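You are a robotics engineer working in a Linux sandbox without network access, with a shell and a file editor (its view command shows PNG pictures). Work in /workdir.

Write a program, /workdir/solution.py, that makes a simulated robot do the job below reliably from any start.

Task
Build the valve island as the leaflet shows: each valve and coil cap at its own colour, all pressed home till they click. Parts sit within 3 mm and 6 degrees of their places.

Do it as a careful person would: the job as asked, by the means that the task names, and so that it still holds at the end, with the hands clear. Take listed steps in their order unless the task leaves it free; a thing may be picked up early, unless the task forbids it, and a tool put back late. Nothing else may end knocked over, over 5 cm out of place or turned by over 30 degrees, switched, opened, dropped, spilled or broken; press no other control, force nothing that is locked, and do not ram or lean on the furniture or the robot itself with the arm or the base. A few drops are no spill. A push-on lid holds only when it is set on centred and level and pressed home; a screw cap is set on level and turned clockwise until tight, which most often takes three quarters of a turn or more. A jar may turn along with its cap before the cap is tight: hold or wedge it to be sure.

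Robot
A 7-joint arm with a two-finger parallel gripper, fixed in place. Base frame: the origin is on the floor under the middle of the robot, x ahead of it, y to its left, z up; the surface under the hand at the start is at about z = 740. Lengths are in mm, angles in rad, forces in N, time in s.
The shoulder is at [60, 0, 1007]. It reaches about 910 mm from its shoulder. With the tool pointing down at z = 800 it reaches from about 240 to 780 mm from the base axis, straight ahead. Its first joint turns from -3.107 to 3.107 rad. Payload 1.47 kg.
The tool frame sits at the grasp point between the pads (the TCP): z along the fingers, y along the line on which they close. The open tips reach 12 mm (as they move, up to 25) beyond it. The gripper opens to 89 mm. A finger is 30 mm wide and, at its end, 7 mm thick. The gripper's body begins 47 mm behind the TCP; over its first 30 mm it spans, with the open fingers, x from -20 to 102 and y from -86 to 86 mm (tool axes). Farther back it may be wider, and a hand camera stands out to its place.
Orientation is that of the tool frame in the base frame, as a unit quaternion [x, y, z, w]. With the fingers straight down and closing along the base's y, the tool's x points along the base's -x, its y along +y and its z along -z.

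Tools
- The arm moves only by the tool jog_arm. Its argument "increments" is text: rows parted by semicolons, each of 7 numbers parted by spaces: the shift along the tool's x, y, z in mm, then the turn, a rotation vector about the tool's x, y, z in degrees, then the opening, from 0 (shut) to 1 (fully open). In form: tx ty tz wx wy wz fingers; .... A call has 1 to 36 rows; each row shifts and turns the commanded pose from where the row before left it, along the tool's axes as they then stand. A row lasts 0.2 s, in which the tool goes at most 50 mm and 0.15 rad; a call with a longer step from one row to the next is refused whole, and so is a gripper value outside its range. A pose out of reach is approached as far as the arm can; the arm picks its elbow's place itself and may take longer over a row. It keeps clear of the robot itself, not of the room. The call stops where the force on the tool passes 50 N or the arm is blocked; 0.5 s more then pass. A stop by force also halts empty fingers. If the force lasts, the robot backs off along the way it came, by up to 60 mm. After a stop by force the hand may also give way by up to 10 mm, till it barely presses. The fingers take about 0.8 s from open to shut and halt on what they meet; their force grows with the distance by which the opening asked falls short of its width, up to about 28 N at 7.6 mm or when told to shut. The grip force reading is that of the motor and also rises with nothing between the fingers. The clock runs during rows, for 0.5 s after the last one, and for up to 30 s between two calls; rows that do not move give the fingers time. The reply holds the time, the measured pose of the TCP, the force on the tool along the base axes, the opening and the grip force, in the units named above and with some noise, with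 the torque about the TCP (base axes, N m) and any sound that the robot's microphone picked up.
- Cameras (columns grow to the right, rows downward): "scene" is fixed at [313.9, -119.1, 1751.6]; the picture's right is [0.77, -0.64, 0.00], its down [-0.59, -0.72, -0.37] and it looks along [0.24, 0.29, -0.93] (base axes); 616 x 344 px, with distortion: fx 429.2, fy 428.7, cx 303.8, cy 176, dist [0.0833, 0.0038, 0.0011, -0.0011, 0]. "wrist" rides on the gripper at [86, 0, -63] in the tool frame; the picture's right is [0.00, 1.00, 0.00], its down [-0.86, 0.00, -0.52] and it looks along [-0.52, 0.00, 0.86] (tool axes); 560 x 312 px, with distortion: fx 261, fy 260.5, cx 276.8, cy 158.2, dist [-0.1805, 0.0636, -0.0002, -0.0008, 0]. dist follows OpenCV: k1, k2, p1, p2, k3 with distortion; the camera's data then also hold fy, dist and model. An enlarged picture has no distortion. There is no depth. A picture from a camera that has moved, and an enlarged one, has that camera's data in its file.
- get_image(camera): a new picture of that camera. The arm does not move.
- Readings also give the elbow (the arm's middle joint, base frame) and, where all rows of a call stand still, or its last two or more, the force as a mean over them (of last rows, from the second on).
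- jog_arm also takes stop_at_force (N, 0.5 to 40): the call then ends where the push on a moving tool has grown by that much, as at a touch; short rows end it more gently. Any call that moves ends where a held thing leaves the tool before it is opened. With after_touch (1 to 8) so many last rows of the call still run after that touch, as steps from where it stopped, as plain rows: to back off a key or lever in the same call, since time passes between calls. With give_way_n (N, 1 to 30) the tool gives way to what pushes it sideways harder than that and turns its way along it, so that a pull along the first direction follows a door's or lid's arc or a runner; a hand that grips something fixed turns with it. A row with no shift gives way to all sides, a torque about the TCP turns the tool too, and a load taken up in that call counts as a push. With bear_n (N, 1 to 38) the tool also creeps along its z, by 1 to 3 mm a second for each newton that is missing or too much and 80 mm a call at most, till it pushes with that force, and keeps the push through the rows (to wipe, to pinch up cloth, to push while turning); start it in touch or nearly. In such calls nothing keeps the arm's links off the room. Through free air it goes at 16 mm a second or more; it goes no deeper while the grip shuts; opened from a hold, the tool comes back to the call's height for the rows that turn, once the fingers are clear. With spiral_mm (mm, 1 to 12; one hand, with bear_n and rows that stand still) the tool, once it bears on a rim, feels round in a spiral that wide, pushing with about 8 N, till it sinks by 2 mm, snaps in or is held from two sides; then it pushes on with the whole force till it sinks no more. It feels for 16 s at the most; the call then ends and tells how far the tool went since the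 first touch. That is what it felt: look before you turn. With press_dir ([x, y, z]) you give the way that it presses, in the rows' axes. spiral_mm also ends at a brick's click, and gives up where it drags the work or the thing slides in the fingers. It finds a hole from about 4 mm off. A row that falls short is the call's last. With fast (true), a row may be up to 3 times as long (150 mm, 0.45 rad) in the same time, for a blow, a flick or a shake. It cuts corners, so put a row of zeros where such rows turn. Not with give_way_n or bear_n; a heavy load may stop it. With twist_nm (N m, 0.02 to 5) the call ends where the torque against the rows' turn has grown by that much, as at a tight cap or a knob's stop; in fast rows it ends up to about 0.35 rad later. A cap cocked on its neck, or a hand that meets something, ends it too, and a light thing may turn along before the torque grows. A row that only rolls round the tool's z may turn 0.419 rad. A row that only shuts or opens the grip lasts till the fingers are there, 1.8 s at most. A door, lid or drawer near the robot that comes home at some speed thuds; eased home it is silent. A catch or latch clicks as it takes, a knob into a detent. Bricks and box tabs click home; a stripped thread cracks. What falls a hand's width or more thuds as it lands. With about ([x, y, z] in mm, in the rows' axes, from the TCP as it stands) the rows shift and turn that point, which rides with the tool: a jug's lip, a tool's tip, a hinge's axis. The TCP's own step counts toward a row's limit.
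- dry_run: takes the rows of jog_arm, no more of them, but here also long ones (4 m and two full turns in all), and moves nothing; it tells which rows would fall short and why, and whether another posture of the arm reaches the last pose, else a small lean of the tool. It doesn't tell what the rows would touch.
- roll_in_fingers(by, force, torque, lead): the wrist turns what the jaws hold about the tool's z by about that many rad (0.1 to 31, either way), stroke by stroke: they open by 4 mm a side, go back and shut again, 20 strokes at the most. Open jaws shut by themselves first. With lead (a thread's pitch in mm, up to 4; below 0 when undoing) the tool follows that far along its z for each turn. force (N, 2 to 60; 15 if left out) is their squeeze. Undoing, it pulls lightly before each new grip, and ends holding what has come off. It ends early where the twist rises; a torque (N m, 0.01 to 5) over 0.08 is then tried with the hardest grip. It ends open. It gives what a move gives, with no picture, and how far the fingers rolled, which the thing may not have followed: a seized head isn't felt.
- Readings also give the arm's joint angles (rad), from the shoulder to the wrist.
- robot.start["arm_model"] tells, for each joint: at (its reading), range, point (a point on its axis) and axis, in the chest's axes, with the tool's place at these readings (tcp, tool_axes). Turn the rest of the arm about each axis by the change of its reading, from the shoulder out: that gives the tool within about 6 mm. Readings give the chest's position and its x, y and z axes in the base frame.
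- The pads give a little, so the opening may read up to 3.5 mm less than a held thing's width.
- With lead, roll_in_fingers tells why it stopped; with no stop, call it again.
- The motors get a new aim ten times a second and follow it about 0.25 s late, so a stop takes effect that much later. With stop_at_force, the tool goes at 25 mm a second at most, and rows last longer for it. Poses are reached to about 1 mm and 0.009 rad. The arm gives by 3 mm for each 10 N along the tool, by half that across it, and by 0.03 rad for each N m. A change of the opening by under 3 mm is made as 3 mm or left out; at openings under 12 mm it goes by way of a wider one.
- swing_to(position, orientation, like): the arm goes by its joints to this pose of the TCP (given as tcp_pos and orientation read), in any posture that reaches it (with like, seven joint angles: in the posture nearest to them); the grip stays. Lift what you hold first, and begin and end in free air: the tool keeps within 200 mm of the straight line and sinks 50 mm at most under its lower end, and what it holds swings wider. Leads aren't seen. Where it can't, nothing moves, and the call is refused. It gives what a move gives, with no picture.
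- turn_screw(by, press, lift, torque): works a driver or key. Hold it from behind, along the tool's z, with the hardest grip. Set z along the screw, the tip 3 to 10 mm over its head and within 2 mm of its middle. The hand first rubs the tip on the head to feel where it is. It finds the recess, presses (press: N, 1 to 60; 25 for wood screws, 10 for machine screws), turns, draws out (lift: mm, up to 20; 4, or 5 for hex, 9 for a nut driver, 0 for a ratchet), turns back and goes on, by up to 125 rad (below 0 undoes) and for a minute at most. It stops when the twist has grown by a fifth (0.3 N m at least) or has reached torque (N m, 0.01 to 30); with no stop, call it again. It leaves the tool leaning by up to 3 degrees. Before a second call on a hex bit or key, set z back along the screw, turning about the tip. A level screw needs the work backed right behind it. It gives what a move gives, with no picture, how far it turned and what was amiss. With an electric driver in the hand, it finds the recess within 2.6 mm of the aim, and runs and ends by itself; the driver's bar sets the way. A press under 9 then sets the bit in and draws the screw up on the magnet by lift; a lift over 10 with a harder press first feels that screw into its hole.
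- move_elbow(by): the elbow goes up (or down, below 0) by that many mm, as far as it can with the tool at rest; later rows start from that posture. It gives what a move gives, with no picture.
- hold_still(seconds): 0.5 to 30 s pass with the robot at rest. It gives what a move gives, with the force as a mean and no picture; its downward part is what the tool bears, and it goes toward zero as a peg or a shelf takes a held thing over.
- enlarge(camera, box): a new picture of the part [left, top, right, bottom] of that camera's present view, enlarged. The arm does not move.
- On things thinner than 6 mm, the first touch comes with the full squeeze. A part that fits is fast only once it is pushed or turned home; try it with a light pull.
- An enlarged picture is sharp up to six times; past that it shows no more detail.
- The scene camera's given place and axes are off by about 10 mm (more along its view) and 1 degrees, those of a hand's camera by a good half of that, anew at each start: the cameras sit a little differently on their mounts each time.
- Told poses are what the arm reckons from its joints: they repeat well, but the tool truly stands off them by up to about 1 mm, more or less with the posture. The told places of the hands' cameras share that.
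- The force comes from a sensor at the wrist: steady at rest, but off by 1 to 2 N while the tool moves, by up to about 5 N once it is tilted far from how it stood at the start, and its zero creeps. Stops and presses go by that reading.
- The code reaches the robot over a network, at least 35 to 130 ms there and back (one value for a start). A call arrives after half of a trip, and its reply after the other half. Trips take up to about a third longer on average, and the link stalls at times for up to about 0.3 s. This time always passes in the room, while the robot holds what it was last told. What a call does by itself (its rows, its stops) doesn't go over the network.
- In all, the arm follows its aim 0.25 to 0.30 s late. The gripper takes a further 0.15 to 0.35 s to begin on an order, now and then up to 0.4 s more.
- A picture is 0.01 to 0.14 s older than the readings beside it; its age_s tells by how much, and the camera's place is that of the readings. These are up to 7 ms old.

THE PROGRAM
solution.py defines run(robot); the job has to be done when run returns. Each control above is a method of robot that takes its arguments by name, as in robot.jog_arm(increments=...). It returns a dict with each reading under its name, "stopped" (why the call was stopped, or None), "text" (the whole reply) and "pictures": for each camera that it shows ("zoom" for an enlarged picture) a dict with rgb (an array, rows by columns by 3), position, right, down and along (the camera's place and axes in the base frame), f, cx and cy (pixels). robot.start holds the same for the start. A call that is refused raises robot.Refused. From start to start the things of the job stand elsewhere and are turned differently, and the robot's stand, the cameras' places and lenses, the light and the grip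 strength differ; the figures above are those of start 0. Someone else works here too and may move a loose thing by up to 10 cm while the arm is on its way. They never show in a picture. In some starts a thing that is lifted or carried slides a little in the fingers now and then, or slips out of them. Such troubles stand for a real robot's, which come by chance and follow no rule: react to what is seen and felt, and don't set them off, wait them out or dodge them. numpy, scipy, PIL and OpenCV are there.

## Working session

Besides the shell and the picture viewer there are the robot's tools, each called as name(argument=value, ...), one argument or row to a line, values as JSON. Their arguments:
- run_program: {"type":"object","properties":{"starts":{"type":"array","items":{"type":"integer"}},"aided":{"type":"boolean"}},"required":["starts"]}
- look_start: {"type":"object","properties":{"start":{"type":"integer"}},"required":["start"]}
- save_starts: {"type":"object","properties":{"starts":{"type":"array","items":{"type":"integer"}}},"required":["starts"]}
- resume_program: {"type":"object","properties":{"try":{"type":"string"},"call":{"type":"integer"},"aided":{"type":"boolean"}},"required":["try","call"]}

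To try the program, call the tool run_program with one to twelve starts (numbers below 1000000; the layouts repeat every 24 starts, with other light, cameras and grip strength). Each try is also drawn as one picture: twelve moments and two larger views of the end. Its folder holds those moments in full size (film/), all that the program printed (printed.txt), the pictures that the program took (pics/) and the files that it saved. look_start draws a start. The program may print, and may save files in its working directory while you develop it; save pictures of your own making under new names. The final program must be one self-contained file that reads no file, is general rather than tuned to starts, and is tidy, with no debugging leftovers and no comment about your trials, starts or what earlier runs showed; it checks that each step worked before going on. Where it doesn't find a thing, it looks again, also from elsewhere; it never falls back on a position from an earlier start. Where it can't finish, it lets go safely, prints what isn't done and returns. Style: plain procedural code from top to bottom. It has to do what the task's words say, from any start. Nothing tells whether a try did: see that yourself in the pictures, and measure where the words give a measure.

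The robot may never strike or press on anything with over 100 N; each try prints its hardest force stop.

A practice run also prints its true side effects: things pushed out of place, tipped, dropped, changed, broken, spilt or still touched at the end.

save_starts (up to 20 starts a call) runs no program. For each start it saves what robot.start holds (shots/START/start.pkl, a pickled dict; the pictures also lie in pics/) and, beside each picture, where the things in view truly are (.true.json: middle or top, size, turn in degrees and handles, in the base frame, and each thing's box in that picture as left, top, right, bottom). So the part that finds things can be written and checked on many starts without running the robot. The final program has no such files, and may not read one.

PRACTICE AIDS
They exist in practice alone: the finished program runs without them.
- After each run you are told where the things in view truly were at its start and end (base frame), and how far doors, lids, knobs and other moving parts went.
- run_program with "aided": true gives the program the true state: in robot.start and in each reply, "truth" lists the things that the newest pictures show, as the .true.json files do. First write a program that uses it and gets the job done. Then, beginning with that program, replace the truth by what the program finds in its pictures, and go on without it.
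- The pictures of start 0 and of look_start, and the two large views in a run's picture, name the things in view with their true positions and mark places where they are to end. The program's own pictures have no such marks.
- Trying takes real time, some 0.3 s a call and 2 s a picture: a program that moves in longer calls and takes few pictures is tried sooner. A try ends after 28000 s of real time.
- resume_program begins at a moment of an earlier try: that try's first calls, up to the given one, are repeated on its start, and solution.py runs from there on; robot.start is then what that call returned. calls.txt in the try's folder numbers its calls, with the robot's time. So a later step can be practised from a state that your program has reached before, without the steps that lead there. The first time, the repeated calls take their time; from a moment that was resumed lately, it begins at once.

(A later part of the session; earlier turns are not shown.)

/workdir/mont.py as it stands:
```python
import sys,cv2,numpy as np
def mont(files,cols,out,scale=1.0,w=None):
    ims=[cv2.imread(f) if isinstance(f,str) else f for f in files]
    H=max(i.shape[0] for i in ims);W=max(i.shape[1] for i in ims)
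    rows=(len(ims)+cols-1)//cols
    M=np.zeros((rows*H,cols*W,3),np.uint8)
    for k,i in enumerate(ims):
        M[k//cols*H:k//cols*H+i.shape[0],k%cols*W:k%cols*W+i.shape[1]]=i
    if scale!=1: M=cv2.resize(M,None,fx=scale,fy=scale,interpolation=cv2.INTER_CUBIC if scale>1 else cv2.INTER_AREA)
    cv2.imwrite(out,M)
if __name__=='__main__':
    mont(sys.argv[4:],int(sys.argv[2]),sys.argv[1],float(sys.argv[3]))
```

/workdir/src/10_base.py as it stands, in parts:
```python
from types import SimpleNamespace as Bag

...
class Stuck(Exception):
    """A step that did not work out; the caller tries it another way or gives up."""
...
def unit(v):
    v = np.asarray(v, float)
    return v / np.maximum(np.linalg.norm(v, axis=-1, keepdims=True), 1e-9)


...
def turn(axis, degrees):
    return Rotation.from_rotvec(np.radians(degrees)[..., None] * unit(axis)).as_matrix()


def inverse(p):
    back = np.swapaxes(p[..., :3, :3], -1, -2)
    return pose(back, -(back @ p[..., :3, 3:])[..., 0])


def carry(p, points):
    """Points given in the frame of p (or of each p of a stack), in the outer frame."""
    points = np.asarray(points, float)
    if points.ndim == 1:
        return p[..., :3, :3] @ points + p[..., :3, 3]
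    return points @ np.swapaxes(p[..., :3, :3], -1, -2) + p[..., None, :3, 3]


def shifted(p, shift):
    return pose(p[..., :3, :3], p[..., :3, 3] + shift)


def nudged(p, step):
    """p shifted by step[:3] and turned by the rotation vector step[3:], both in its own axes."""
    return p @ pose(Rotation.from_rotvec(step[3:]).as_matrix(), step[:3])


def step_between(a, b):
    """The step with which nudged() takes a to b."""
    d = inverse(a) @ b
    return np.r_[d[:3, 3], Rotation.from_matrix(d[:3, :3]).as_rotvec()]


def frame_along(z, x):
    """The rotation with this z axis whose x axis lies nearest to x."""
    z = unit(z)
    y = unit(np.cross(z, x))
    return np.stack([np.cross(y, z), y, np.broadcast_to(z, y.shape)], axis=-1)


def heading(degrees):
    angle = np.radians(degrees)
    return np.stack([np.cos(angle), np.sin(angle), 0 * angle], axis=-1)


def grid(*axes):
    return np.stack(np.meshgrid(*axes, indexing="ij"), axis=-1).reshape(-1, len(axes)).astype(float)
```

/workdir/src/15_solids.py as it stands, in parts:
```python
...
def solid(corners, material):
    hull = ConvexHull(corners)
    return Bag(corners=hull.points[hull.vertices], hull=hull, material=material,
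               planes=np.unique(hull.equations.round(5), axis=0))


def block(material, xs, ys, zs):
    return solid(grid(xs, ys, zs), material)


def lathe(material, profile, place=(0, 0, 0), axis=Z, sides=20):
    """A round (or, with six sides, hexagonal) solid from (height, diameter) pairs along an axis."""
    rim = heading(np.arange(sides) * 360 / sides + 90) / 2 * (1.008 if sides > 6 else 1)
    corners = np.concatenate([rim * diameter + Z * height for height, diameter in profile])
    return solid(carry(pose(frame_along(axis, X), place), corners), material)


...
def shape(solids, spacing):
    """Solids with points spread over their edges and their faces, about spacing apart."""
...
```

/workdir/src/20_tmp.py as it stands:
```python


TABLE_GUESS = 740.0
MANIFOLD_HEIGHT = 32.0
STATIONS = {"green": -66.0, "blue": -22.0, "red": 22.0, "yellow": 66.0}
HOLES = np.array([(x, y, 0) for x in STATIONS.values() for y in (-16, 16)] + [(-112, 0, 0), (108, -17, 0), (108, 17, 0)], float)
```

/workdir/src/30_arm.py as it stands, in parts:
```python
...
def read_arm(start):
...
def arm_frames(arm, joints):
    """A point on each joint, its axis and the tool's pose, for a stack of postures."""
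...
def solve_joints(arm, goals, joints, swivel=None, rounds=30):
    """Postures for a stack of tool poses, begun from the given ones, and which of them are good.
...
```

View /workdir/v/a.png

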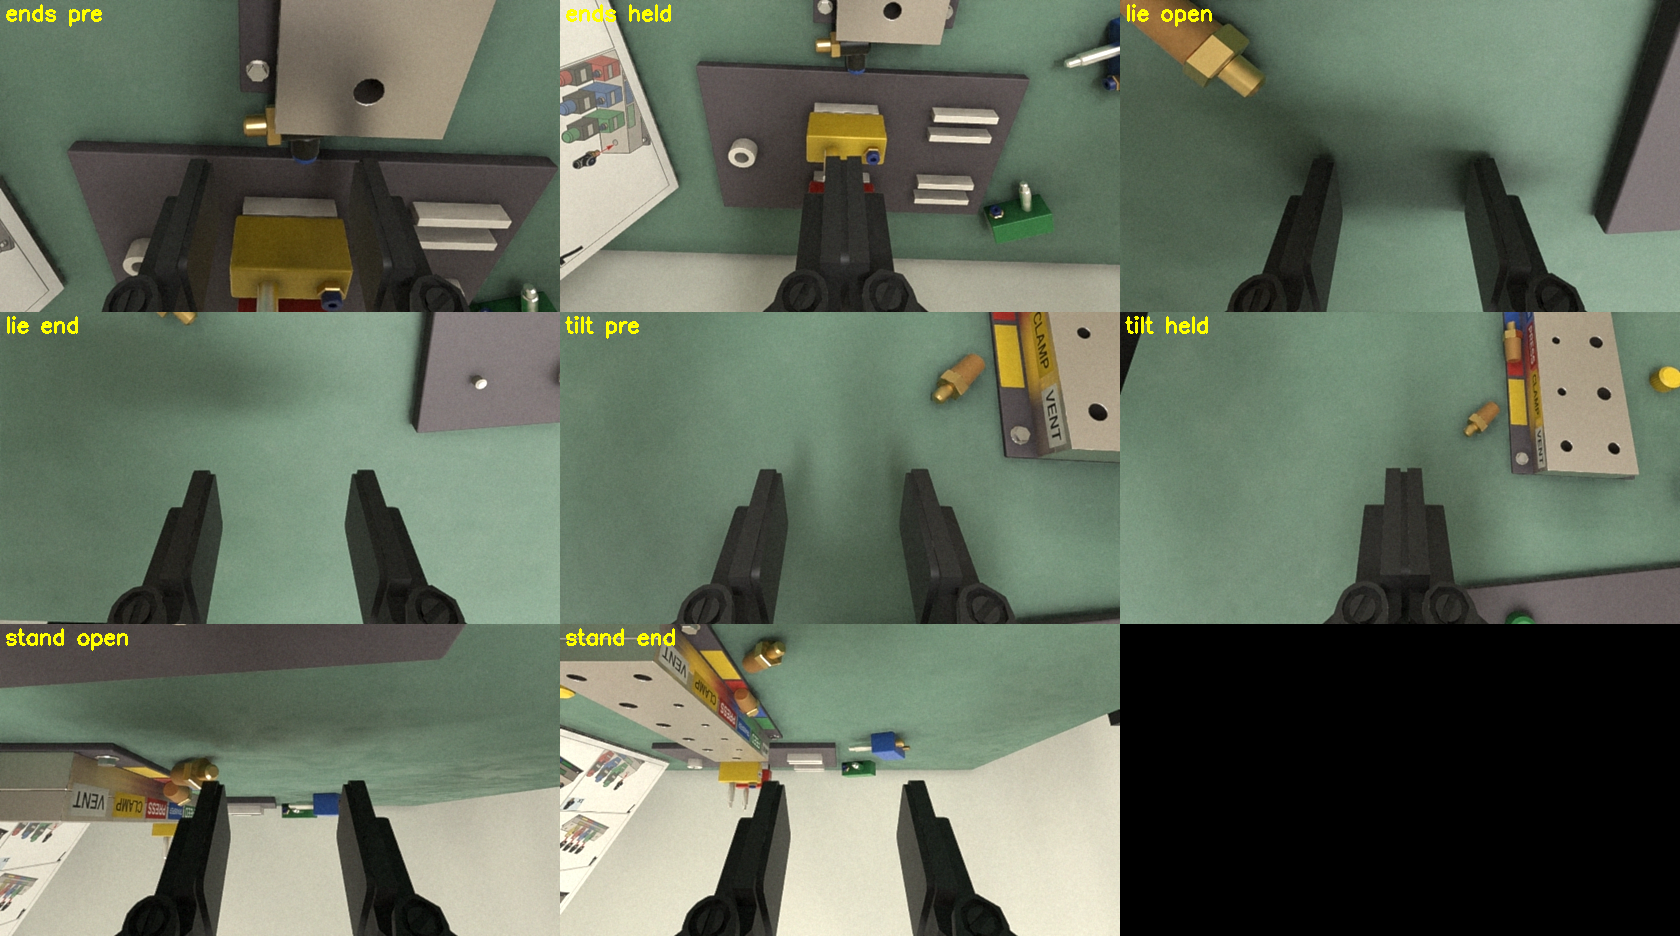

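```bash
cd /workdir && mkdir -p old && mv src/20_tmp.py src/40_tmp.py old/ && cat > src/20_kit.py <<'E'


# ---------------------------------------------------------------- the kit, as drawn in the leaflet
# The manifold's frame: origin on its top face, x to the right, y to the back, z up.

NOMINAL_TABLE = 740.0
MANIFOLD_HEIGHT = 32.0
STATIONS = {"green": -66.0, "blue": -22.0, "red": 22.0, "yellow": 66.0}
HOLES = np.array([(x, y, 0) for x in STATIONS.values() for y in (-16, 16)]
                 + [(-112, 0, 0), (108, -17, 0), (108, 17, 0)], float)
E
cat > src/35_room.py <<'E'


# ---------------------------------------------------------------- the hand's shape and the room around it

FULL_GAP = 88.8
CLEARANCES = (1, 4, 8, 18, 70)
TIGHT, ROOMY, BODY, SWING, LINK = range(5)
MAP_CORNER, MAP_SIZE = np.array([-520, -330]), np.array([1160, 640])
SKY = 2000.0


def tip_reach(gap):
    """How far the fingertips stand beyond the TCP. The fingers swing on parallel links."""
    return np.sqrt(55 ** 2 - (gap / 2 - 9) ** 2) - 30.3


@cache
def hand_shape(shut, opened):
    """The hand in the tool's frame, with all that its fingers sweep between two gaps."""
    def slab(side, *outline):
        return solid([(s * x, side * y, z) for x, y, z in outline for s in (-1, 1)], "hand")

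    inner, outer, tip, back = shut / 2, opened / 2, tip_reach(shut), tip_reach(opened) - 38
    fingers = [slab(side, (15, inner, tip), (15, outer + 7, tip), (15, inner, back), (15, outer + 7, back),
                    (9, outer + 13, tip - 9), (9, outer + 18, back)) for side in (-1, 1)]
    links = [slab(side, (14, inner + 2, back), (14, outer + 18, back), (17, outer + 36, back - 18),
                  (17, outer + 48, back - 32), (17, outer + 44, back - 42), (17, 20, -70), (17, 45, -95))
             for side in (-1, 1)]
    body = [solid([*grid((-22, 22), (-30, 30), (-47,)), *grid((-37, 37), (-50, 50), (-80, -155))], "hand"),
            block("hand", (-55, -30), (-17, 17), (-125, -80)),
            block("hand", (72, 104), (-24, 24), (-100, -61)),
            solid([*grid((72, 104), (-14, 14), (-98,)), *grid((30,), (-14, 14), (-110, -155))], "hand"),
            lathe("hand", [(-155, 90), (-225, 90)], sides=8)]
    fine, rough = shape(fingers, 2.4), shape(links + body, 7)
    fine, rough = [np.concatenate([s.corners, s.edges.at, s.faces.at]) for s in (fine, rough)]
    return Bag(fingers=fingers + links, solids=fingers + links + body, points=np.concatenate([fine, rough]),
               levels=np.repeat([TIGHT, BODY], [len(fine), len(rough)]))


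def make_room(job, heights, foreign):
    """The height map (1 mm cells in the manifold's frame), grown by each of the clearances."""
    def grown(layer, radius):
        return cv2.dilate(layer, cv2.getStructuringElement(cv2.MORPH_ELLIPSE, (2 * radius + 1,) * 2))

    layers = [grown(heights, CLEARANCES[TIGHT])]
    for level in (ROOMY, BODY):
        layers.append(grown(layers[-1], CLEARANCES[level] - CLEARANCES[level - 1]))
    layers.append(grown(grown(layers[-1], 5), 5))
    layers = [np.maximum(layer + clearance, foreign) for layer, clearance in zip(layers, CLEARANCES)]
    wider = CLEARANCES[LINK] - CLEARANCES[SWING]
    layers.append(cv2.dilate(layers[-1], np.ones((2 * wider + 1,) * 2, np.uint8)) + wider)
    return Bag(layers=np.array(layers, np.float32),
               to_cells=shifted(inverse(job.manifold), [*(0.5 - MAP_CORNER), 0]))


def intrusion(room, poses, points, levels):
    """For each pose, how far it has to rise till all its points are clear (below 0: they are)."""
    frames = (room.to_cells @ poses)[:, :3].astype(np.float32)
    points = np.c_[points, np.ones(len(points))].astype(np.float32)
    out = np.zeros(len(frames))
    for first in range(0, len(frames), 400):
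        x, y, z = np.swapaxes(frames[first:first + 400], 0, 1) @ points.T
        x, y = (np.clip(v, 0, size - 1).astype(np.int32) for v, size in zip((x, y), MAP_SIZE))
        out[first:first + 400] = (room.layers.take((levels * MAP_SIZE[0] + x) * MAP_SIZE[1] + y) - z).max(1)
    return out


def arm_is_clear(job, room, joints):
    """Whether the forearm and the wrist keep off the room, for a stack of postures."""
    points, _, _ = arm_frames(job.arm, joints)
    elbow, wrist, flange = points[:, 3], points[:, 5], points[:, 6]
    along = [elbow + share * (wrist - elbow) for share in np.linspace(0, 1, 6)] + [flange]
    places = pose(place=np.stack(along, 1).reshape(-1, 3))
    return (intrusion(room, places, np.zeros((1, 3)), LINK).reshape(len(joints), -1) < 0).all(1)
E
cat > src/40_move.py <<'E'


# ---------------------------------------------------------------- moving

def note(job, reply):
    """Takes in the readings of a reply."""
    job.tool = pose(Rotation.from_quat(reply["orientation"]).as_matrix(), reply["tcp_pos"])
    job.joints = np.array(reply["joint angles"])
    job.gap = reply["finger_gap"]
    job.clicks += "snap" in reply["text"] or "click" in reply["text"]
    return reply


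def jog(job, steps, **options):
    rows = [[*step[:3], *np.degrees(step[3:]), job.opening] for step in steps]
    text = ";".join(" ".join(f"{value:.4f}" for value in row) for row in rows)
    return note(job, job.robot.jog_arm(increments=text, **options))


def set_gap(job, gap):
    job.opening = float(np.clip(gap / FULL_GAP, 0, 1))
    jog(job, np.zeros((1, 6)))


def glide(job, goal, guard=None, row=30.0):
    """Straight on from the commanded pose to goal. False if a touch of guard newtons ended it early."""
    start, whole = job.aim, step_between(job.aim, goal)
    length = np.linalg.norm(whole[:3])
    count = int(np.clip(max(length / row, np.linalg.norm(whole[3:]) / 0.1) + 1, 1, 36))
    way = [nudged(start, whole * share) for share in np.linspace(0, 1, count + 1)]
    options = {"stop_at_force": guard} if guard else {}
    stopped = jog(job, [step_between(a, b) for a, b in zip(way, way[1:])], **options)["stopped"]
    share = step_between(start, job.tool)[:3] @ whole[:3] / max(length, 1) ** 2 if stopped else 1
    job.aim = nudged(start, whole * share)
    return not stopped


def postures(job, room, goals):
    """For each tool pose the best posture that keeps off the room, and its cost (inf: there is none)."""
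    joints, costs = np.zeros((len(goals), 7)), np.full(len(goals), np.inf)
    bearing = np.arctan2(goals[:, 1, 3], goals[:, 0, 3])
    for swivel in (0, 0.7, -0.7):
        open_ = np.flatnonzero(np.isinf(costs))
        if len(open_):
            seeds = np.tile([0, 0.3, swivel, 1.6, 0, 1.2, 0], (len(open_), 1))
            seeds[:, 0] = bearing[open_] - 0.7 * swivel
            seeds[:, 6] = bearing[open_] - np.arctan2(-goals[open_, 0, 1], goals[open_, 1, 1])
            seeds[:, 6] = np.arctan2(goals[open_, 1, 1], goals[open_, 0, 1]) * -1 + bearing[open_] + np.pi / 2
            joints[open_], good = solve_joints(job.arm, goals[open_], seeds, swivel)
            if room is not None:
                good &= arm_is_clear(job, room, joints[open_])
            costs[open_[good]] = 0.5 * abs(swivel) + 0.02 * (joints[open_[good]][:, [4, 6]] ** 2).sum(1)
    return joints, costs


def outline_points(job):
    """Points on the hand and on what it holds, in the tool's frame."""
    gap = round(job.gap / 4) * 4
    points = hand_shape(gap, gap).points
    return points if job.held is None else np.concatenate([points, carry(job.in_hand, job.held.kind.rough.faces.at)])


def way_is_free(job, start, end):
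    joints = np.linspace(start, end, int(np.abs(end - start).max() / 0.025) + 2)
    lift = intrusion(job.room, arm_frames(job.arm, joints)[2], outline_points(job), SWING)
    return lift.max() < 2 and arm_is_clear(job, job.room, joints).all()


def swing(job, joints, goal=None):
    """Along the straight way in joint space to a posture, in legs that stay close to that way."""
    legs = np.linspace(job.joints, joints, int(np.abs(joints - job.joints)[:6].max() / 1.0) + 2)[1:]
    poses = arm_frames(job.arm, legs)[2]
    if goal is not None:
        poses[-1] = goal
    for like, tool in zip(legs, poses):
        try:
            reply = job.robot.swing_to(position=tool[:3, 3].tolist(), like=like.tolist(),
                                       orientation=Rotation.from_matrix(tool[:3, :3]).as_quat().tolist())
        except job.robot.Refused as refusal:
            raise Stuck(f"a swing was refused: {refusal}")
        job.aim = tool
        if note(job, reply)["stopped"]:
            job.aim = job.tool
            raise Stuck(f"a swing was stopped: {reply['stopped']}")


def travel(job, goal, joints):
    """Through free air to a tool pose, by the lowest way that keeps off the room."""
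    def detours(tool, posture):
        inward = -unit(tool[:3, 3] * [1, 1, 0]) * max(0, np.linalg.norm(tool[:2, 3]) - 450)
        poses = shifted(tool, np.array([50 * Z, 110 * Z, 60 * Z + inward / 2, 180 * Z + inward]))
        found, good = solve_joints(job.arm, poses, posture)
        return [(0, [])] + [(k + 1, [found[k]]) for k in np.flatnonzero(good)]

    (joints,), (good,) = solve_joints(job.arm, goal[None], joints)
    if not good:
        raise Stuck("the pose is out of reach")
    ways = [(a + b, [job.joints, *first, *last, joints])
            for a, first in detours(job.tool, job.joints) for b, last in detours(goal, joints)]
    for _, way in sorted(ways, key=lambda entry: entry[0]):
        if all(way_is_free(job, a, b) for a, b in zip(way, way[1:])):
            for posture in way[1:-1]:
                swing(job, posture)
            return swing(job, joints, goal)
    raise Stuck("no free way leads there")
E
cat > src/45_camera.py <<'E'


# ---------------------------------------------------------------- the wrist camera

def told_pose(picture):
    axes = np.array([picture["right"], picture["down"], picture["along"]]).T
    return pose(Rotation.from_matrix(axes).as_matrix(), picture["position"])


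def project(view, points):
    seen = carry(inverse(view.pose), points)
    return seen[..., :2] / np.maximum(seen[..., 2:], 1e-3) * view.f + view.centre


def on_level(view, pixels, level):
    """Where the rays through these pixels meet a height."""
    rays = np.c_[(pixels - view.centre) / view.f, np.ones(len(pixels))] @ view.pose[:3, :3].T
    return view.pose[:3, 3] + rays * ((level - view.pose[2, 3]) / rays[:, 2:])


def sample(image, pixels, outside=0):
    """The image at these pixels (rows of columns of x, y), interpolated."""
    return cv2.remap(image, np.asarray(pixels, np.float32), None, cv2.INTER_LINEAR, borderValue=(outside,) * 4)


def photograph(job, box):
    """An enlarged picture, free of distortion, of a part of the wrist camera's view."""
    picture = job.robot.enlarge(camera="wrist", box=[int(round(b)) for b in box])["pictures"]["zoom"]
    told = told_pose(picture)
    return Bag(rgb=picture["rgb"], f=picture["f"], centre=np.array([picture["cx"], picture["cy"]]), told=told,
               pose=told @ job.lens.error, tool=job.tool, gap=job.gap)


def photograph_of(job, point, radius):
    lens = job.lens
    seen = carry(inverse(job.tool @ lens.mount @ lens.error), point)
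    centre = cv2.projectPoints(seen[None], np.zeros(3), np.zeros(3), lens.matrix, lens.distortion)[0].ravel()
    half = lens.size * np.clip(radius / seen[2] * lens.matrix[0, 0] / lens.size[1], 1 / 12, 1 / 2)
    centre = np.clip(centre, half, lens.size - half)
    return photograph(job, [*(centre - half), *(centre + half)])


def poses_to_look(job, eye, point, downs):
    """Tool poses that put the camera at eye, aimed at point, with the picture's down toward these headings."""
    along = point - eye
    camera = pose(frame_along(along, np.cross(heading(downs), along)), eye)
    return camera @ inverse(job.lens.mount @ job.lens.error)


def look_from(job, eye, point, downs):
    """Brings the camera to eye, in the first of the turns that can be reached."""
    goals = poses_to_look(job, eye, point, np.array(downs, float))
    joints, costs = postures(job, job.room, goals)
    clear = intrusion(job.room, goals, outline_points(job), SWING) < 0
    for k in np.flatnonzero(clear & np.isfinite(costs))[:2]:
        with suppress(Stuck):
            travel(job, goals[k], joints[k])
            return True
    return False


# ---------------------------------------------------------------- finding the manifold

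def dark_spots(view, size):
    """The middles of round dark spots up to this many pixels across."""
    grey = cv2.GaussianBlur(cv2.cvtColor(view.rgb, cv2.COLOR_RGB2GRAY).astype(np.float32), (0, 0), 0.7)
    around = cv2.morphologyEx(grey, cv2.MORPH_CLOSE, cv2.getStructuringElement(cv2.MORPH_ELLIPSE, (size | 1,) * 2))
    _, labels, boxes, centres = cv2.connectedComponentsWithStats((grey < 0.6 * around).astype(np.uint8))
    spots = []
    for k, (left, top, width, height, area) in list(enumerate(boxes))[1:]:
        if area >= 5 and min(left, top, grey.shape[1] - left - width, grey.shape[0] - top - height) > 0:
            pixels = np.argwhere(labels[top:top + height, left:left + width] == k)
            spread = np.linalg.eigvalsh(np.cov(pixels.T, bias=True) + np.eye(2) / 12)
            if spread[0] > 0.25 * spread[1] and area > 0.93 * 4 * np.pi * np.sqrt(spread.prod()):
                spots.append(centres[k])
    return np.reshape(spots, (-1, 2))


def match_holes(view):
    """The manifold's pose if its pattern of holes shows in the view, else None."""
    level = NOMINAL_TABLE + MANIFOLD_HEIGHT
    spots = dark_spots(view, int(16 * view.f / (view.pose[2, 3] - level)))
    seen, pattern = on_level(view, spots, level) @ [1, 1j, 0], HOLES @ [1, 1j, 0]
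    best, found = 8.5, None
    for a, b in np.argwhere(np.abs(np.abs(seen[:, None] - seen) / 88 - 1) < 0.1):
        scale = (seen[b] - seen[a]) / 88
        for origin in seen[a] - pattern[:4] * scale:
            misses = np.abs((origin + pattern * scale)[:, None] - seen).min(1)
            score = np.maximum(0, 1 - (misses / 5) ** 2).sum()
            if score > best:
                best, found = score, pose(turn(Z, np.degrees(np.angle(scale))), (origin.real, origin.imag, level))
    return found


def find_manifold(job):
    """Looks round the table from high up and close to the robot."""
    for reach, bearing in grid((600, 720, 480), (0, -35, -65, 30, 60, -95)):
        eye, point = heading(bearing) * 440 + Z * (NOMINAL_TABLE + 440), heading(bearing) * reach + Z * NOMINAL_TABLE
        goals = poses_to_look(job, eye, point, np.array([bearing + 180]))
        joints, costs = postures(job, None, goals)
        if np.isfinite(costs[0]):
            swing(job, joints[0], goals[0])
            job.manifold = match_holes(photograph(job, job.lens.size[[0, 1, 0, 1]] * [0.14, 0.03, 0.86, 0.75]))
            if job.manifold is not None:
                return
    raise Stuck("the manifold is nowhere in sight")


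def calibrate(job, views):
    """Fits the camera's true place on the hand and the manifold's pose to the holes in these views."""
    def unpack(x):
        return nudged(np.eye(4), x[:6]), nudged(job.manifold, np.r_[x[6:9], 0, 0, x[9]])

    def misses(x):
        error, manifold = unpack(x)
        out = [x[:3] / 30, x[3:6] / 0.05]
        for view, holes, pixels in pairs:
            view.pose = view.told @ error
            size = np.linalg.norm(view.pose[:3, 3] - manifold[:3, 3]) / view.f
            out.append((project(view, carry(manifold, holes)) - pixels).ravel() * size)
        return np.concatenate(out)

    spots = [dark_spots(v, int(18 * v.f / np.linalg.norm(v.pose[:3, 3] - job.manifold[:3, 3]))) for v in views]
    x = np.zeros(10)
    for leeway in (35, 3):
        pairs, (error, manifold) = [], unpack(x)
        for view, pixels in zip(views, spots):
            view.pose = view.told @ error
            apart = on_level(view, pixels, manifold[2, 3]) - carry(manifold, HOLES)[:, None]
            shifts = apart[np.linalg.norm(apart, axis=2) < leeway]
            if len(shifts):
                gaps = np.linalg.norm(apart - shifts[:, None, None], axis=3)
                gaps = gaps[np.argmin(np.minimum(gaps.min(2), 10).sum(1))]
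                near = gaps.min(1) < min(8, leeway)
                if near.sum() >= 6:
                    pairs.append((view, HOLES[near], pixels[gaps.argmin(1)[near]]))
        if len(pairs) < 5:
            raise Stuck("the manifold's holes show in too few pictures")
        x = least_squares(misses, x, loss="soft_l1", f_scale=0.3, x_scale="jac").x
    DEBUG('cal', x.round(4).tolist(), [len(p[1]) for p in pairs], misses(x)[6:].std().round(3))
    job.lens.error, job.manifold = unpack(x)


def survey(job):
    """Pictures of the whole work place, from the free space over the manifold; they also calibrate the camera."""
    x, y = np.indices(MAP_SIZE) + MAP_CORNER[:, None, None]
    unknown = np.where((x < -350) | (x > 420) | (y > 150), np.where(x < -350, SKY, 280), 110).astype(np.float32)
    job.room = make_room(job, unknown, unknown)
    front = bearing_of(-job.manifold[:3, 1])
    middle, close_ups, tiles = job.manifold[:3, 3], [], []
    for eye, down in (((0, 50, 230), 0), ((-120, -10, 210), 80), ((0, -150, 250), 0), ((120, -10, 210), -80)):
        if look_from(job, carry(job.manifold, eye), middle, front + down + np.array([0, 25, -25])):
            close_ups.append(photograph_of(job, middle, 90))
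    for x, y in ((260, 40), (30, 40), (-200, 40), (-200, -160), (30, -160), (260, -160)):
        eye = carry(job.manifold, (x, y, 370))
        if look_from(job, eye, eye - 400 * Z, front + np.array([0, 25, -25, 50, -50])):
            close_ups.append(photograph_of(job, middle, 100))
            for corner in grid((0, 0.46), (0, 0.46)):
                tiles.append(photograph(job, np.r_[corner, corner + 0.54] * job.lens.size[[0, 1, 0, 1]]))
    job.cal = close_ups
    calibrate(job, close_ups)
    for view in tiles:
        view.pose = view.told @ job.lens.error
    return tiles


def begin(robot):
    """The job's state at the start."""
    job = Bag(robot=robot, arm=read_arm(robot.start), clicks=0, held=None, in_hand=None, parts=[],
              opening=1.0, random=np.random.default_rng(0))
    note(job, robot.start)
    job.aim = job.tool
    picture = robot.start["pictures"]["wrist"]
    matrix = np.array([[picture["f"], 0, picture["cx"]], [0, picture["fy"], picture["cy"]], [0, 0, 1]])
    job.lens = Bag(matrix=matrix, distortion=np.array(picture["dist"], float), error=np.eye(4),
                   size=np.array(picture["rgb"].shape[1::-1], float), mount=inverse(job.tool) @ told_pose(picture))
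    return job
E
python3 - <<'E'
s=open('/workdir/src/10_base.py').read()
s=s.replace("from types import","from contextlib import suppress\nfrom functools import cache\nfrom types import")
s=s.replace("def grid(*axes):",'''def bearing_of(vector):
    return np.degrees(np.arctan2(vector[..., 1], vector[..., 0]))


def grid(*axes):''')
open('/workdir/src/10_base.py','w').write(s)
s=open('/workdir/src/40_move.py').read()
s=s.replace("""            seeds[:, 6] = bearing[open_] - np.arctan2(-goals[open_, 0, 1], goals[open_, 1, 1])
            seeds[:, 6] = np.arctan2(goals[open_, 1, 1], goals[open_, 0, 1]) * -1 + bearing[open_] + np.pi / 2
""","""            seeds[:, 6] = bearing[open_] - np.arctan2(goals[open_, 0, 1], -goals[open_, 1, 1])
""")
open('/workdir/src/40_move.py','w').write(s)
E
cat > L.py <<'E'
import glob,pickle,time,sys
from mont import mont
def DEBUG(*a): print(*a)
for f in sorted(glob.glob('/workdir/src/[0-9]*.py')): exec(compile(open(f).read(),f,'exec'))
def draw_solids(im,view,placed,solids,col=(255,0,255),s=1):
    for b in solids:
        h=cv2.convexHull((((project(view,carry(placed,b.corners))+.5)*s-.5)*16).astype(np.int32))
        cv2.polylines(im,[h],True,col,1,cv2.LINE_AA,4)
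    return im
E
cat > /tmp/t.py <<'E'
from L import *
s=pickle.load(open('shots/0/start.pkl','rb')); arm=read_arm(s)
print(arm_frames(arm,np.array([[0,0.4,0,1.9,0,0.8,0]]))[0].round(0), arm_frames(arm,np.array([[0,0.4,0,1.9,0,0.8,0]]))[2].round(2))
h=hand_shape(24,32); print(np.bincount(h.levels))
Lk=pickle.load(open('runs/009_start48/look1.pkl','rb'))
print(Lk[0].keys(), [ (o['name'], o.get('gap')) for o in Lk[:11]])
E
python3 /tmp/t.py 2>&1 || (cp /tmp/t.py t1.py; python3 t1.py)
```

```text
[[[  60.    0. 1007.]
  [  60.    0. 1007.]
  [ 174.    0. 1277.]
  [ 222.    0. 1256.]
  [ 529.    0. 1086.]
  [ 529.    0. 1086.]
  [ 609.    0.  992.]]] [[[ 1.0000e+00  0.0000e+00  4.0000e-02  6.1561e+02]
  [ 0.0000e+00 -1.0000e+00  0.0000e+00  3.5000e-01]
  [ 4.0000e-02 -0.0000e+00 -1.0000e+00  8.4246e+02]
  [ 0.0000e+00  0.0000e+00  0.0000e+00  1.0000e+00]]]
[ 870    0 1226]
dict_keys(['name', 'z', 'tcp', 'q', 'g']) [('side', None), ('side', None), ('side', None), ('front', None), ('front', None), ('front', None), ('fing', None), ('fing', None), ('fing', None), ('fing', None), ('fing', None)]
```

```bash
cd /workdir && cat > t1.py <<'E'
from L import *
Lk=pickle.load(open('runs/009_start48/look1.pkl','rb'))
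ims=[]
for o in Lk[:6]:
    z=o['z']; v=Bag(pose=told_pose(z),f=z['f'],centre=np.array([z['cx'],z['cy']]),rgb=z['rgb'])
    T=pose(Rotation.from_quat(o['q']).as_matrix(),o['tcp']); g=o['g']
    im=(255*(v.rgb[:,:,::-1]/255.)**0.6).astype(np.uint8).copy()
    ims.append(draw_solids(im,v,T,hand_shape(g,g).solids))
mont(ims,3,'v/a.png',1.0)
E
python3 t1.py
```

```text
(no output)
```

View /workdir/v/a.png

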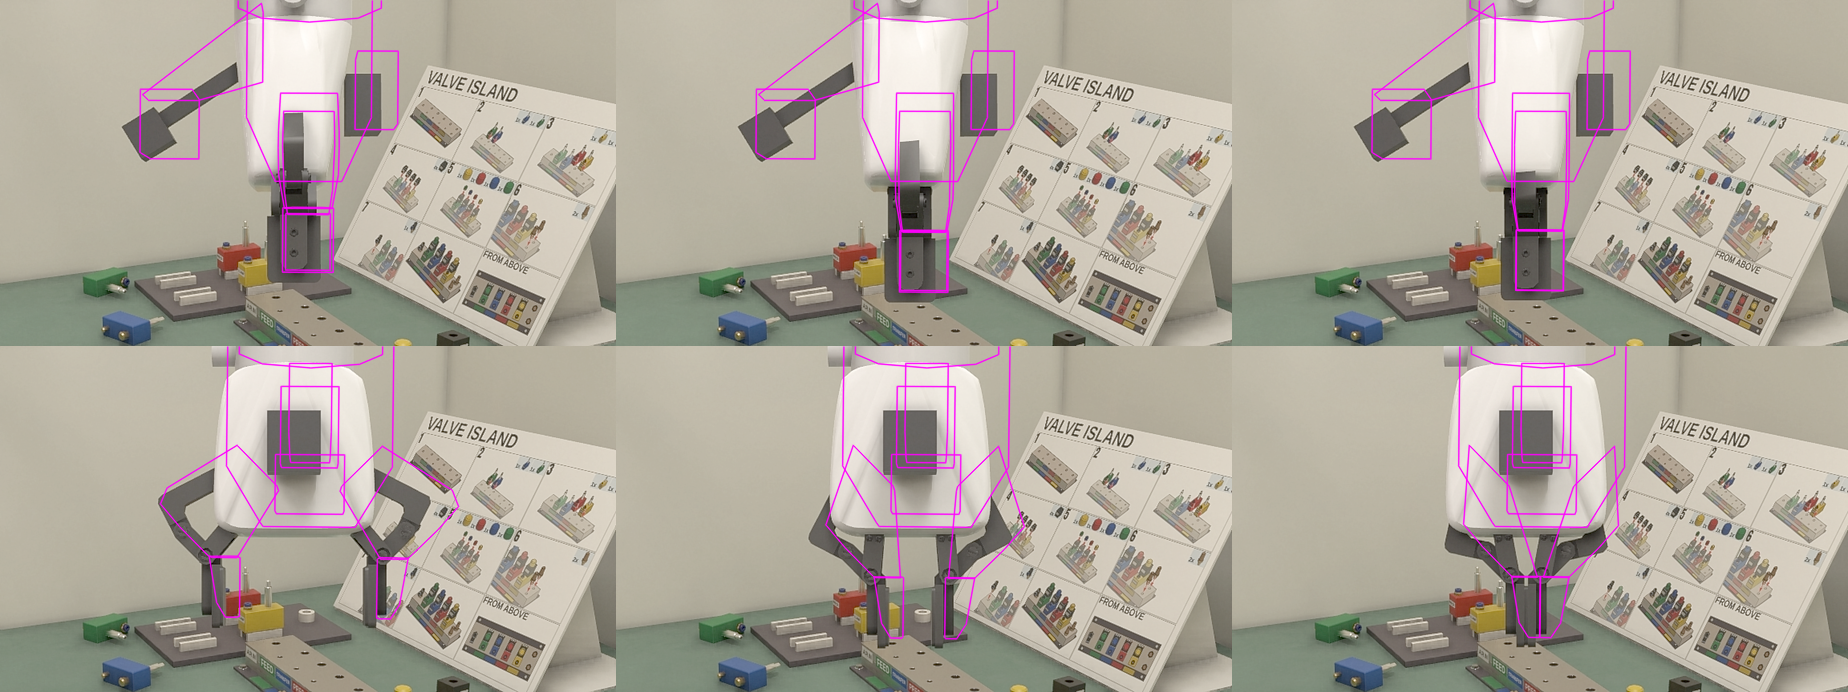

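```bash
cd /workdir && python3 - <<'E'
s=open('/workdir/src/35_room.py').read()
s=s.replace("(17, outer + 36, back - 18),\n                  (17, outer + 48, back - 32), (17, outer + 44, back - 42)","(15, outer + 50, back - 24),\n                  (15, outer + 50, back - 42)")
s=s.replace("(17, 20, -70), (17, 45, -95)","(15, 12, -50), (15, 45, -95)").replace("(-30, 30), (-47,)","(-46, 46), (-47,)").replace("(-37, 37), (-50, 50), (-80, -155)","(-35, 35), (-50, 50), (-90, -155)")
open('/workdir/src/35_room.py','w').write(s)
E
cat > /tmp/main.py <<'E'

import pickle
def DEBUG(*a): print(*a)
class Spy:
    def __init__(s, r): s.r = r; s.truth = {}
    def __getattr__(s, n):
        a = getattr(s.r, n)
        if n != 'enlarge': return a
        def f(**k):
            out = a(**k)
            t = out.get('truth') or []
            for x in (t['things'] if isinstance(t, dict) else t): s.truth[(x['name'], tuple(x['centre']))] = x
            return out
        return f
def run(robot):
    robot = Spy(robot)
    job = begin(robot)
    find_manifold(job)
    tiles = survey(job)
    print(len(tiles), job.manifold[:3, 3].round(1), bearing_of(job.manifold[:3, 0]).round(2))
    pickle.dump(dict(tiles=tiles, cal=job.cal, M=job.manifold, lens=job.lens, arm=job.arm, truth=list(robot.truth.values()), joints=job.joints, tool=job.tool), open('log.pkl', 'wb'))
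E
cat src/[0-9]*.py /tmp/main.py > solution.py
```

```text
(no output)
```

run_program(
  starts=[0,1],
  aided=true,
)

```text
start 0: the program ran to its end; ended at 21 s after 41 calls; force stops 0; side effects: none; picture: runs/019_start0/film.png
truly, at the start (base frame, mm): solenoid coil middle [674.0, -2.0, 753.0], turned 163.0 degrees; solenoid coil middle [574.0, -181.0, 762.0], turned 101.0 degrees; solenoid coil middle [707.0, 57.0, 753.0], turned 10.0 degrees; solenoid coil middle [760.0, -143.0, 753.0], turned 95.0 degrees; green valve middle [432.0, 437.0, 752.0], turned -67.0 degrees; green coil cap middle [525.0, -98.0, 756.0], turned -82.0 degrees; blue valve middle [410.0, 277.0, 752.0], turned 23.0 degrees; blue coil cap middle [532.0, -148.0, 756.0], turned -82.0 degrees; red valve middle [599.0, 409.0, 787.0], turned -90.0 degrees; red coil cap middle [539.0, -197.0, 756.0], turned -82.0 degrees; yellow valve middle [599.0, 337.0, 787.0], turned -90.0 degrees; yellow coil cap middle [664.0, 91.0, 747.0], turned 32.0 degrees; bronze silencer middle [504.0, 47.0, 747.0], turned 136.0 degrees; bronze silencer middle [533.0, 118.0, 751.0], turned 1.0 degrees; inlet elbow middle [604.0, 281.0, 749.0], turned -46.0 degrees; clear barrel middle [512.0, -393.0, 784.0], turned -90.0 degrees
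truly, at the end (base frame, mm): solenoid coil middle [674.0, -2.0, 753.0], turned 163.0 degrees; solenoid coil middle [574.0, -181.0, 762.0], turned 101.0 degrees; solenoid coil middle [707.0, 57.0, 753.0], turned 10.0 degrees; solenoid coil middle [760.0, -143.0, 753.0], turned 95.0 degrees; green valve middle [432.0, 437.0, 752.0], turned -67.0 degrees; green coil cap middle [525.0, -98.0, 756.0], turned -82.0 degrees; blue valve middle [410.0, 277.0, 752.0], turned 23.0 degrees; blue coil cap middle [532.0, -148.0, 756.0], turned -82.0 degrees; red valve middle [599.0, 409.0, 787.0], turned -90.0 degrees; red coil cap middle [539.0, -197.0, 756.0], turned -82.0 degrees; yellow valve middle [599.0, 337.0, 787.0], turned -90.0 degrees; yellow coil cap middle [664.0, 91.0, 747.0], turned 32.0 degrees; bronze silencer middle [504.0, 47.0, 747.0], turned 136.0 degrees; bronze silencer middle [533.0, 118.0, 751.0], turned 1.0 degrees; inlet elbow middle [604.0, 281.0, 749.0], turned -46.0 degrees; stop tube middle [512.0, -300.0, 759.0], turned -90.0 degrees
cal [-0.2949, -11.3583, -61.5418, -0.006, -0.004, 0.0027, -3.5817, 8.7369, 58.4073, -0.003] [11, 11, 11, 11, 11, 6] 0.164
24 [580.2 131.5 830.4] -90.01

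start 1: the program crashed; ended at 0 s after 1 calls; force stops 0; side effects: none; picture: runs/019_start1/film.png
truly, at the start (base frame, mm): solenoid coil middle [577.0, -407.0, 762.0], turned 4.0 degrees; solenoid coil middle [505.0, -441.0, 762.0], turned -12.0 degrees; solenoid coil middle [582.0, -508.0, 752.0], turned 114.0 degrees; solenoid coil middle [511.0, -524.0, 762.0], turned -123.0 degrees; green valve middle [827.0, 58.0, 763.0], turned 42.0 degrees; green coil cap middle [463.0, -343.0, 756.0], turned -140.0 degrees; blue valve middle [699.0, -81.0, 752.0], turned -94.0 degrees; blue coil cap middle [465.0, -396.0, 756.0], turned -96.0 degrees; red valve middle [884.0, -41.0, 787.0], turned -127.0 degrees; red coil cap middle [428.0, -429.0, 756.0], turned 156.0 degrees; yellow valve middle [828.0, -137.0, 762.0], turned -127.0 degrees; yellow coil cap middle [474.0, -268.0, 749.0], turned -31.0 degrees; bronze silencer middle [502.0, -229.0, 747.0], turned -120.0 degrees; bronze silencer middle [331.0, -402.0, 747.0], turned -125.0 degrees; inlet elbow middle [531.0, -144.0, 749.0], turned 141.0 degrees; coil board middle [482.0, -403.0, 750.0], turned -137.0 degrees
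truly, at the end (base frame, mm): solenoid coil middle [577.0, -407.0, 762.0], turned 4.0 degrees; solenoid coil middle [505.0, -441.0, 762.0], turned -12.0 degrees; solenoid coil middle [582.0, -508.0, 752.0], turned 114.0 degrees; solenoid coil middle [511.0, -524.0, 762.0], turned -123.0 degrees; green valve middle [827.0, 58.0, 763.0], turned 42.0 degrees; green coil cap middle [463.0, -343.0, 756.0], turned -140.0 degrees; blue valve middle [699.0, -81.0, 752.0], turned -94.0 degrees; blue coil cap middle [465.0, -396.0, 756.0], turned -96.0 degrees; red valve middle [884.0, -41.0, 787.0], turned -127.0 degrees; red coil cap middle [428.0, -429.0, 756.0], turned 156.0 degrees; yellow valve middle [828.0, -137.0, 762.0], turned -127.0 degrees; yellow coil cap middle [474.0, -268.0, 749.0], turned -31.0 degrees; bronze silencer middle [502.0, -229.0, 747.0], turned -120.0 degrees; bronze silencer middle [331.0, -402.0, 747.0], turned -125.0 degrees; inlet elbow middle [531.0, -144.0, 749.0], turned 141.0 degrees; coil board middle [482.0, -403.0, 750.0], turned -137.0 degrees
Traceback (most recent call last):
  File "solution.py", line 371, in swing
    reply = job.robot.swing_to(position=tool[:3, 3].tolist(), like=like.tolist(),
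Refused: it found no way there; nothing moved

During handling of the above exception, another exception occurred:

Traceback (most recent call last):
  File "solution.py", line 594, in run
    find_manifold(job)
    ~~~~~~~~~~~~~^^^^^
  File "solution.py", line 501, in find_manifold
    swing(job, joints[0], goals[0])
    ~~~~~^^^^^^^^^^^^^^^^^^^^^^^^^^
  File "solution.py", line 374, in swing
    raise Stuck(f"a swing was refused: {refusal}")
<run_path>.Stuck: a swing was refused: it found no way there; nothing moved
```

```bash
cd /workdir && cat > t1.py <<'E'
from L import *
np.set_printoptions(precision=2,suppress=True,linewidth=150)
s=pickle.load(open('shots/1/start.pkl','rb')); job=begin(Bag(start=s))
print(job.joints, job.tool[:3,3])
for b in (0,-35):
  eye, point = heading(b) * 440 + Z * (NOMINAL_TABLE + 440), heading(b) * 600 + Z * NOMINAL_TABLE
  goals = poses_to_look(job, eye, point, np.array([b+180]))
  print(goals[0][:3,3], postures(job,None,goals))
job.manifold=pose(turn(Z,-90),[577,131,772])
x, y = np.indices(MAP_SIZE) + MAP_CORNER[:, None, None]
unknown = np.where((x < -350) | (x > 420) | (y > 150), np.where(x < -350, SKY, 280), 110).astype(np.float32)
t=time.time(); job.room = make_room(job, unknown, unknown); print(time.time()-t)
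for eye, down in (((0, 50, 230), 0), ((-120, -10, 210), 80), ((0, -150, 250), 0), ((120, -10, 210), -80)):
    goals=poses_to_look(job,carry(job.manifold,eye),job.manifold[:3,3],180+down+np.array([0,25,-25.]))
    print(postures(job,job.room,goals)[1], intrusion(job.room, goals, outline_points(job), SWING))
E
python3 t1.py; cat runs/019_start0/calls.txt | grep -c swing
```

```text
[-1.71 -0.88  1.12  2.14  0.77  1.51  2.3 ] [ 457.5  -74.6 1000.3]
[ 435.87   -0.24 1072.64] (array([[-0.  , -0.97, -0.  ,  2.9 ,  0.  ,  0.32, -0.  ]]), array([0.]))
[ 356.9  -250.2  1072.64] (array([[-0.69, -0.9 , -0.02,  2.86,  0.21,  0.29, -0.27]]), array([0.]))
0.031276702880859375
[0.   0.01 0.03] [2.92 8.58 8.54]
[0.02 0.05 0.  ] [ 4.93  2.28 20.58]
[0.07  inf 0.19] [ 3.14 12.66 12.74]
[0.05 0.03 0.08] [ 5.02 20.76  2.22]
9
```

```bash
cd /workdir && cat > t1.py <<'E'
from L import *
np.set_printoptions(precision=2,suppress=True,linewidth=150)
s=pickle.load(open('shots/1/start.pkl','rb')); job=begin(Bag(start=s))
J=np.linspace(job.joints,[0,-0.97,0,2.9,0,0.32,0],9)
p,_,t=arm_frames(job.arm,J)
print(np.c_[t[:,:3,3],p[:,3],p[:,5]].round(0))
for k in range(24):
    s=pickle.load(open(f'shots/{k}/start.pkl','rb')); print(k,s['joint angles'],s['tcp_pos'],s['chest position'])
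E
python3 t1.py; cat runs/019_start1/calls.txt;  python3 mont.py v/a.png 1 1 runs/019_start0/film.png
```

```text
[[ 457.  -75. 1000.  135.  202. 1212.  406.  -18. 1247.]
 [ 446.  -79. 1026.   87.  212. 1214.  369.    6. 1257.]
 [ 436.  -82. 1052.   38.  210. 1217.  330.   21. 1263.]
 [ 429.  -84. 1073.  -10.  198. 1218.  293.   27. 1263.]
 [ 425.  -82. 1088.  -55.  174. 1219.  261.   25. 1256.]
 [ 425.  -75. 1095.  -93.  141. 1220.  235.   19. 1243.]
 [ 428.  -61. 1094. -123.   99. 1219.  216.   10. 1223.]
 [ 433.  -36. 1086. -143.   52. 1218.  204.    3. 1198.]
 [ 436.   -0. 1072. -152.    0. 1216.  196.    0. 1168.]]
0 [-0.606, 0.028, -0.063, 1.874, 0.002, 1.237, 2.471] [441.8, -300.9, 1013.6] [0.0, 0.1, 1006.9]
1 [-1.705, -0.876, 1.122, 2.136, 0.768, 1.508, 2.304] [457.5, -74.6, 1000.3] [0.1, 0.1, 1006.9]
2 [-0.686, -0.225, 0.045, 2.021, 0.01, 1.346, 2.498] [392.6, -244.9, 1056.5] [0.0, -0.0, 1007.0]
3 [-0.819, -0.288, 0.002, 1.976, 0.0, 1.452, 2.325] [328.7, -286.3, 1092.8] [0.0, 0.0, 1006.9]
4 [-0.672, -0.192, 0.166, 1.981, 0.033, 1.351, 2.625] [434.1, -198.7, 1058.6] [-0.0, 0.0, 1007.0]
5 [1.058, -0.599, -0.463, 2.218, -0.255, 1.473, -2.45] [357.8, 134.2, 1070.2] [0.0, -0.1, 1007.2]
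6 [-0.435, -0.059, 0.03, 1.854, 0.002, 1.347, 2.735] [484.7, -181.9, 1056.0] [0.1, -0.1, 1007.1]
7 [0.946, -0.035, 0.01, 1.953, 0.0, 1.225, -2.185] [328.6, 381.4, 1010.9] [0.1, 0.2, 1007.0]
8 [1.197, -0.119, 0.005, 1.915, 0.0, 1.346, -1.939] [219.5, 414.7, 1056.2] [0.0, -0.1, 1007.0]
9 [1.208, -0.574, -0.567, 2.096, -0.297, 1.546, -2.417] [372.6, 137.8, 1095.9] [-0.1, -0.0, 1007.0]
10 [-2.056, -0.056, -0.016, 1.737, 0.0, 1.463, 1.07] [-161.7, -404.2, 1095.8] [-0.0, -0.0, 1007.0]
11 [-1.682, -0.761, 1.016, 1.894, 0.63, 1.684, 2.405] [458.5, -65.7, 1093.2] [-0.1, 0.1, 1007.0]
12 [1.325, -0.415, 0.012, 2.166, 0.003, 1.391, -1.808] [142.5, 347.1, 1064.3] [0.1, -0.0, 1007.0]
13 [-1.401, -0.227, -0.007, 2.002, -0.002, 1.363, 1.731] [126.3, -407.9, 1064.1] [-0.1, 0.1, 1007.1]
14 [-1.677, -0.822, 1.077, 2.065, 0.702, 1.553, 2.351] [457.6, -71.3, 1031.1] [0.1, -0.1, 1006.9]
15 [1.361, -0.827, -0.956, 2.136, -0.646, 1.567, -2.539] [432.7, -1.7, 1040.8] [0.1, 0.1, 1007.0]
16 [-1.662, -0.815, 1.065, 2.042, 0.691, 1.574, 2.375] [458.9, -63.7, 1040.5] [0.1, -0.1, 1007.0]
17 [1.232, -0.4, -0.75, 2.218, -0.284, 1.236, -2.522] [425.6, 142.6, 1002.8] [-0.1, 0.0, 1007.0]
18 [-0.702, 0.033, 0.093, 1.941, -0.003, 1.166, 2.531] [456.3, -278.1, 988.4] [0.0, 0.0, 1007.1]
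19 [1.271, -0.866, -0.798, 2.22, -0.576, 1.602, -2.478] [390.9, 21.9, 1053.9] [0.0, 0.1, 1007.1]
20 [-0.581, 0.023, -0.054, 1.876, 0.003, 1.243, 2.505] [450.4, -286.4, 1014.9] [-0.1, 0.1, 1006.9]
21 [1.323, -0.834, -0.96, 2.098, -0.654, 1.602, -2.602] [435.8, -29.8, 1050.9] [-0.1, -0.0, 1007.0]
22 [0.846, -0.168, -0.318, 1.857, -0.052, 1.443, -2.602] [439.8, 204.8, 1091.0] [0.1, -0.2, 1007.0]
23 [0.937, -0.709, -0.688, 2.258, -0.426, 1.478, -2.719] [391.5, -3.6, 1047.2] [-0.1, 0.1, 1007.1]cat: runs/019_start1/calls.txt: No such file or directory
```

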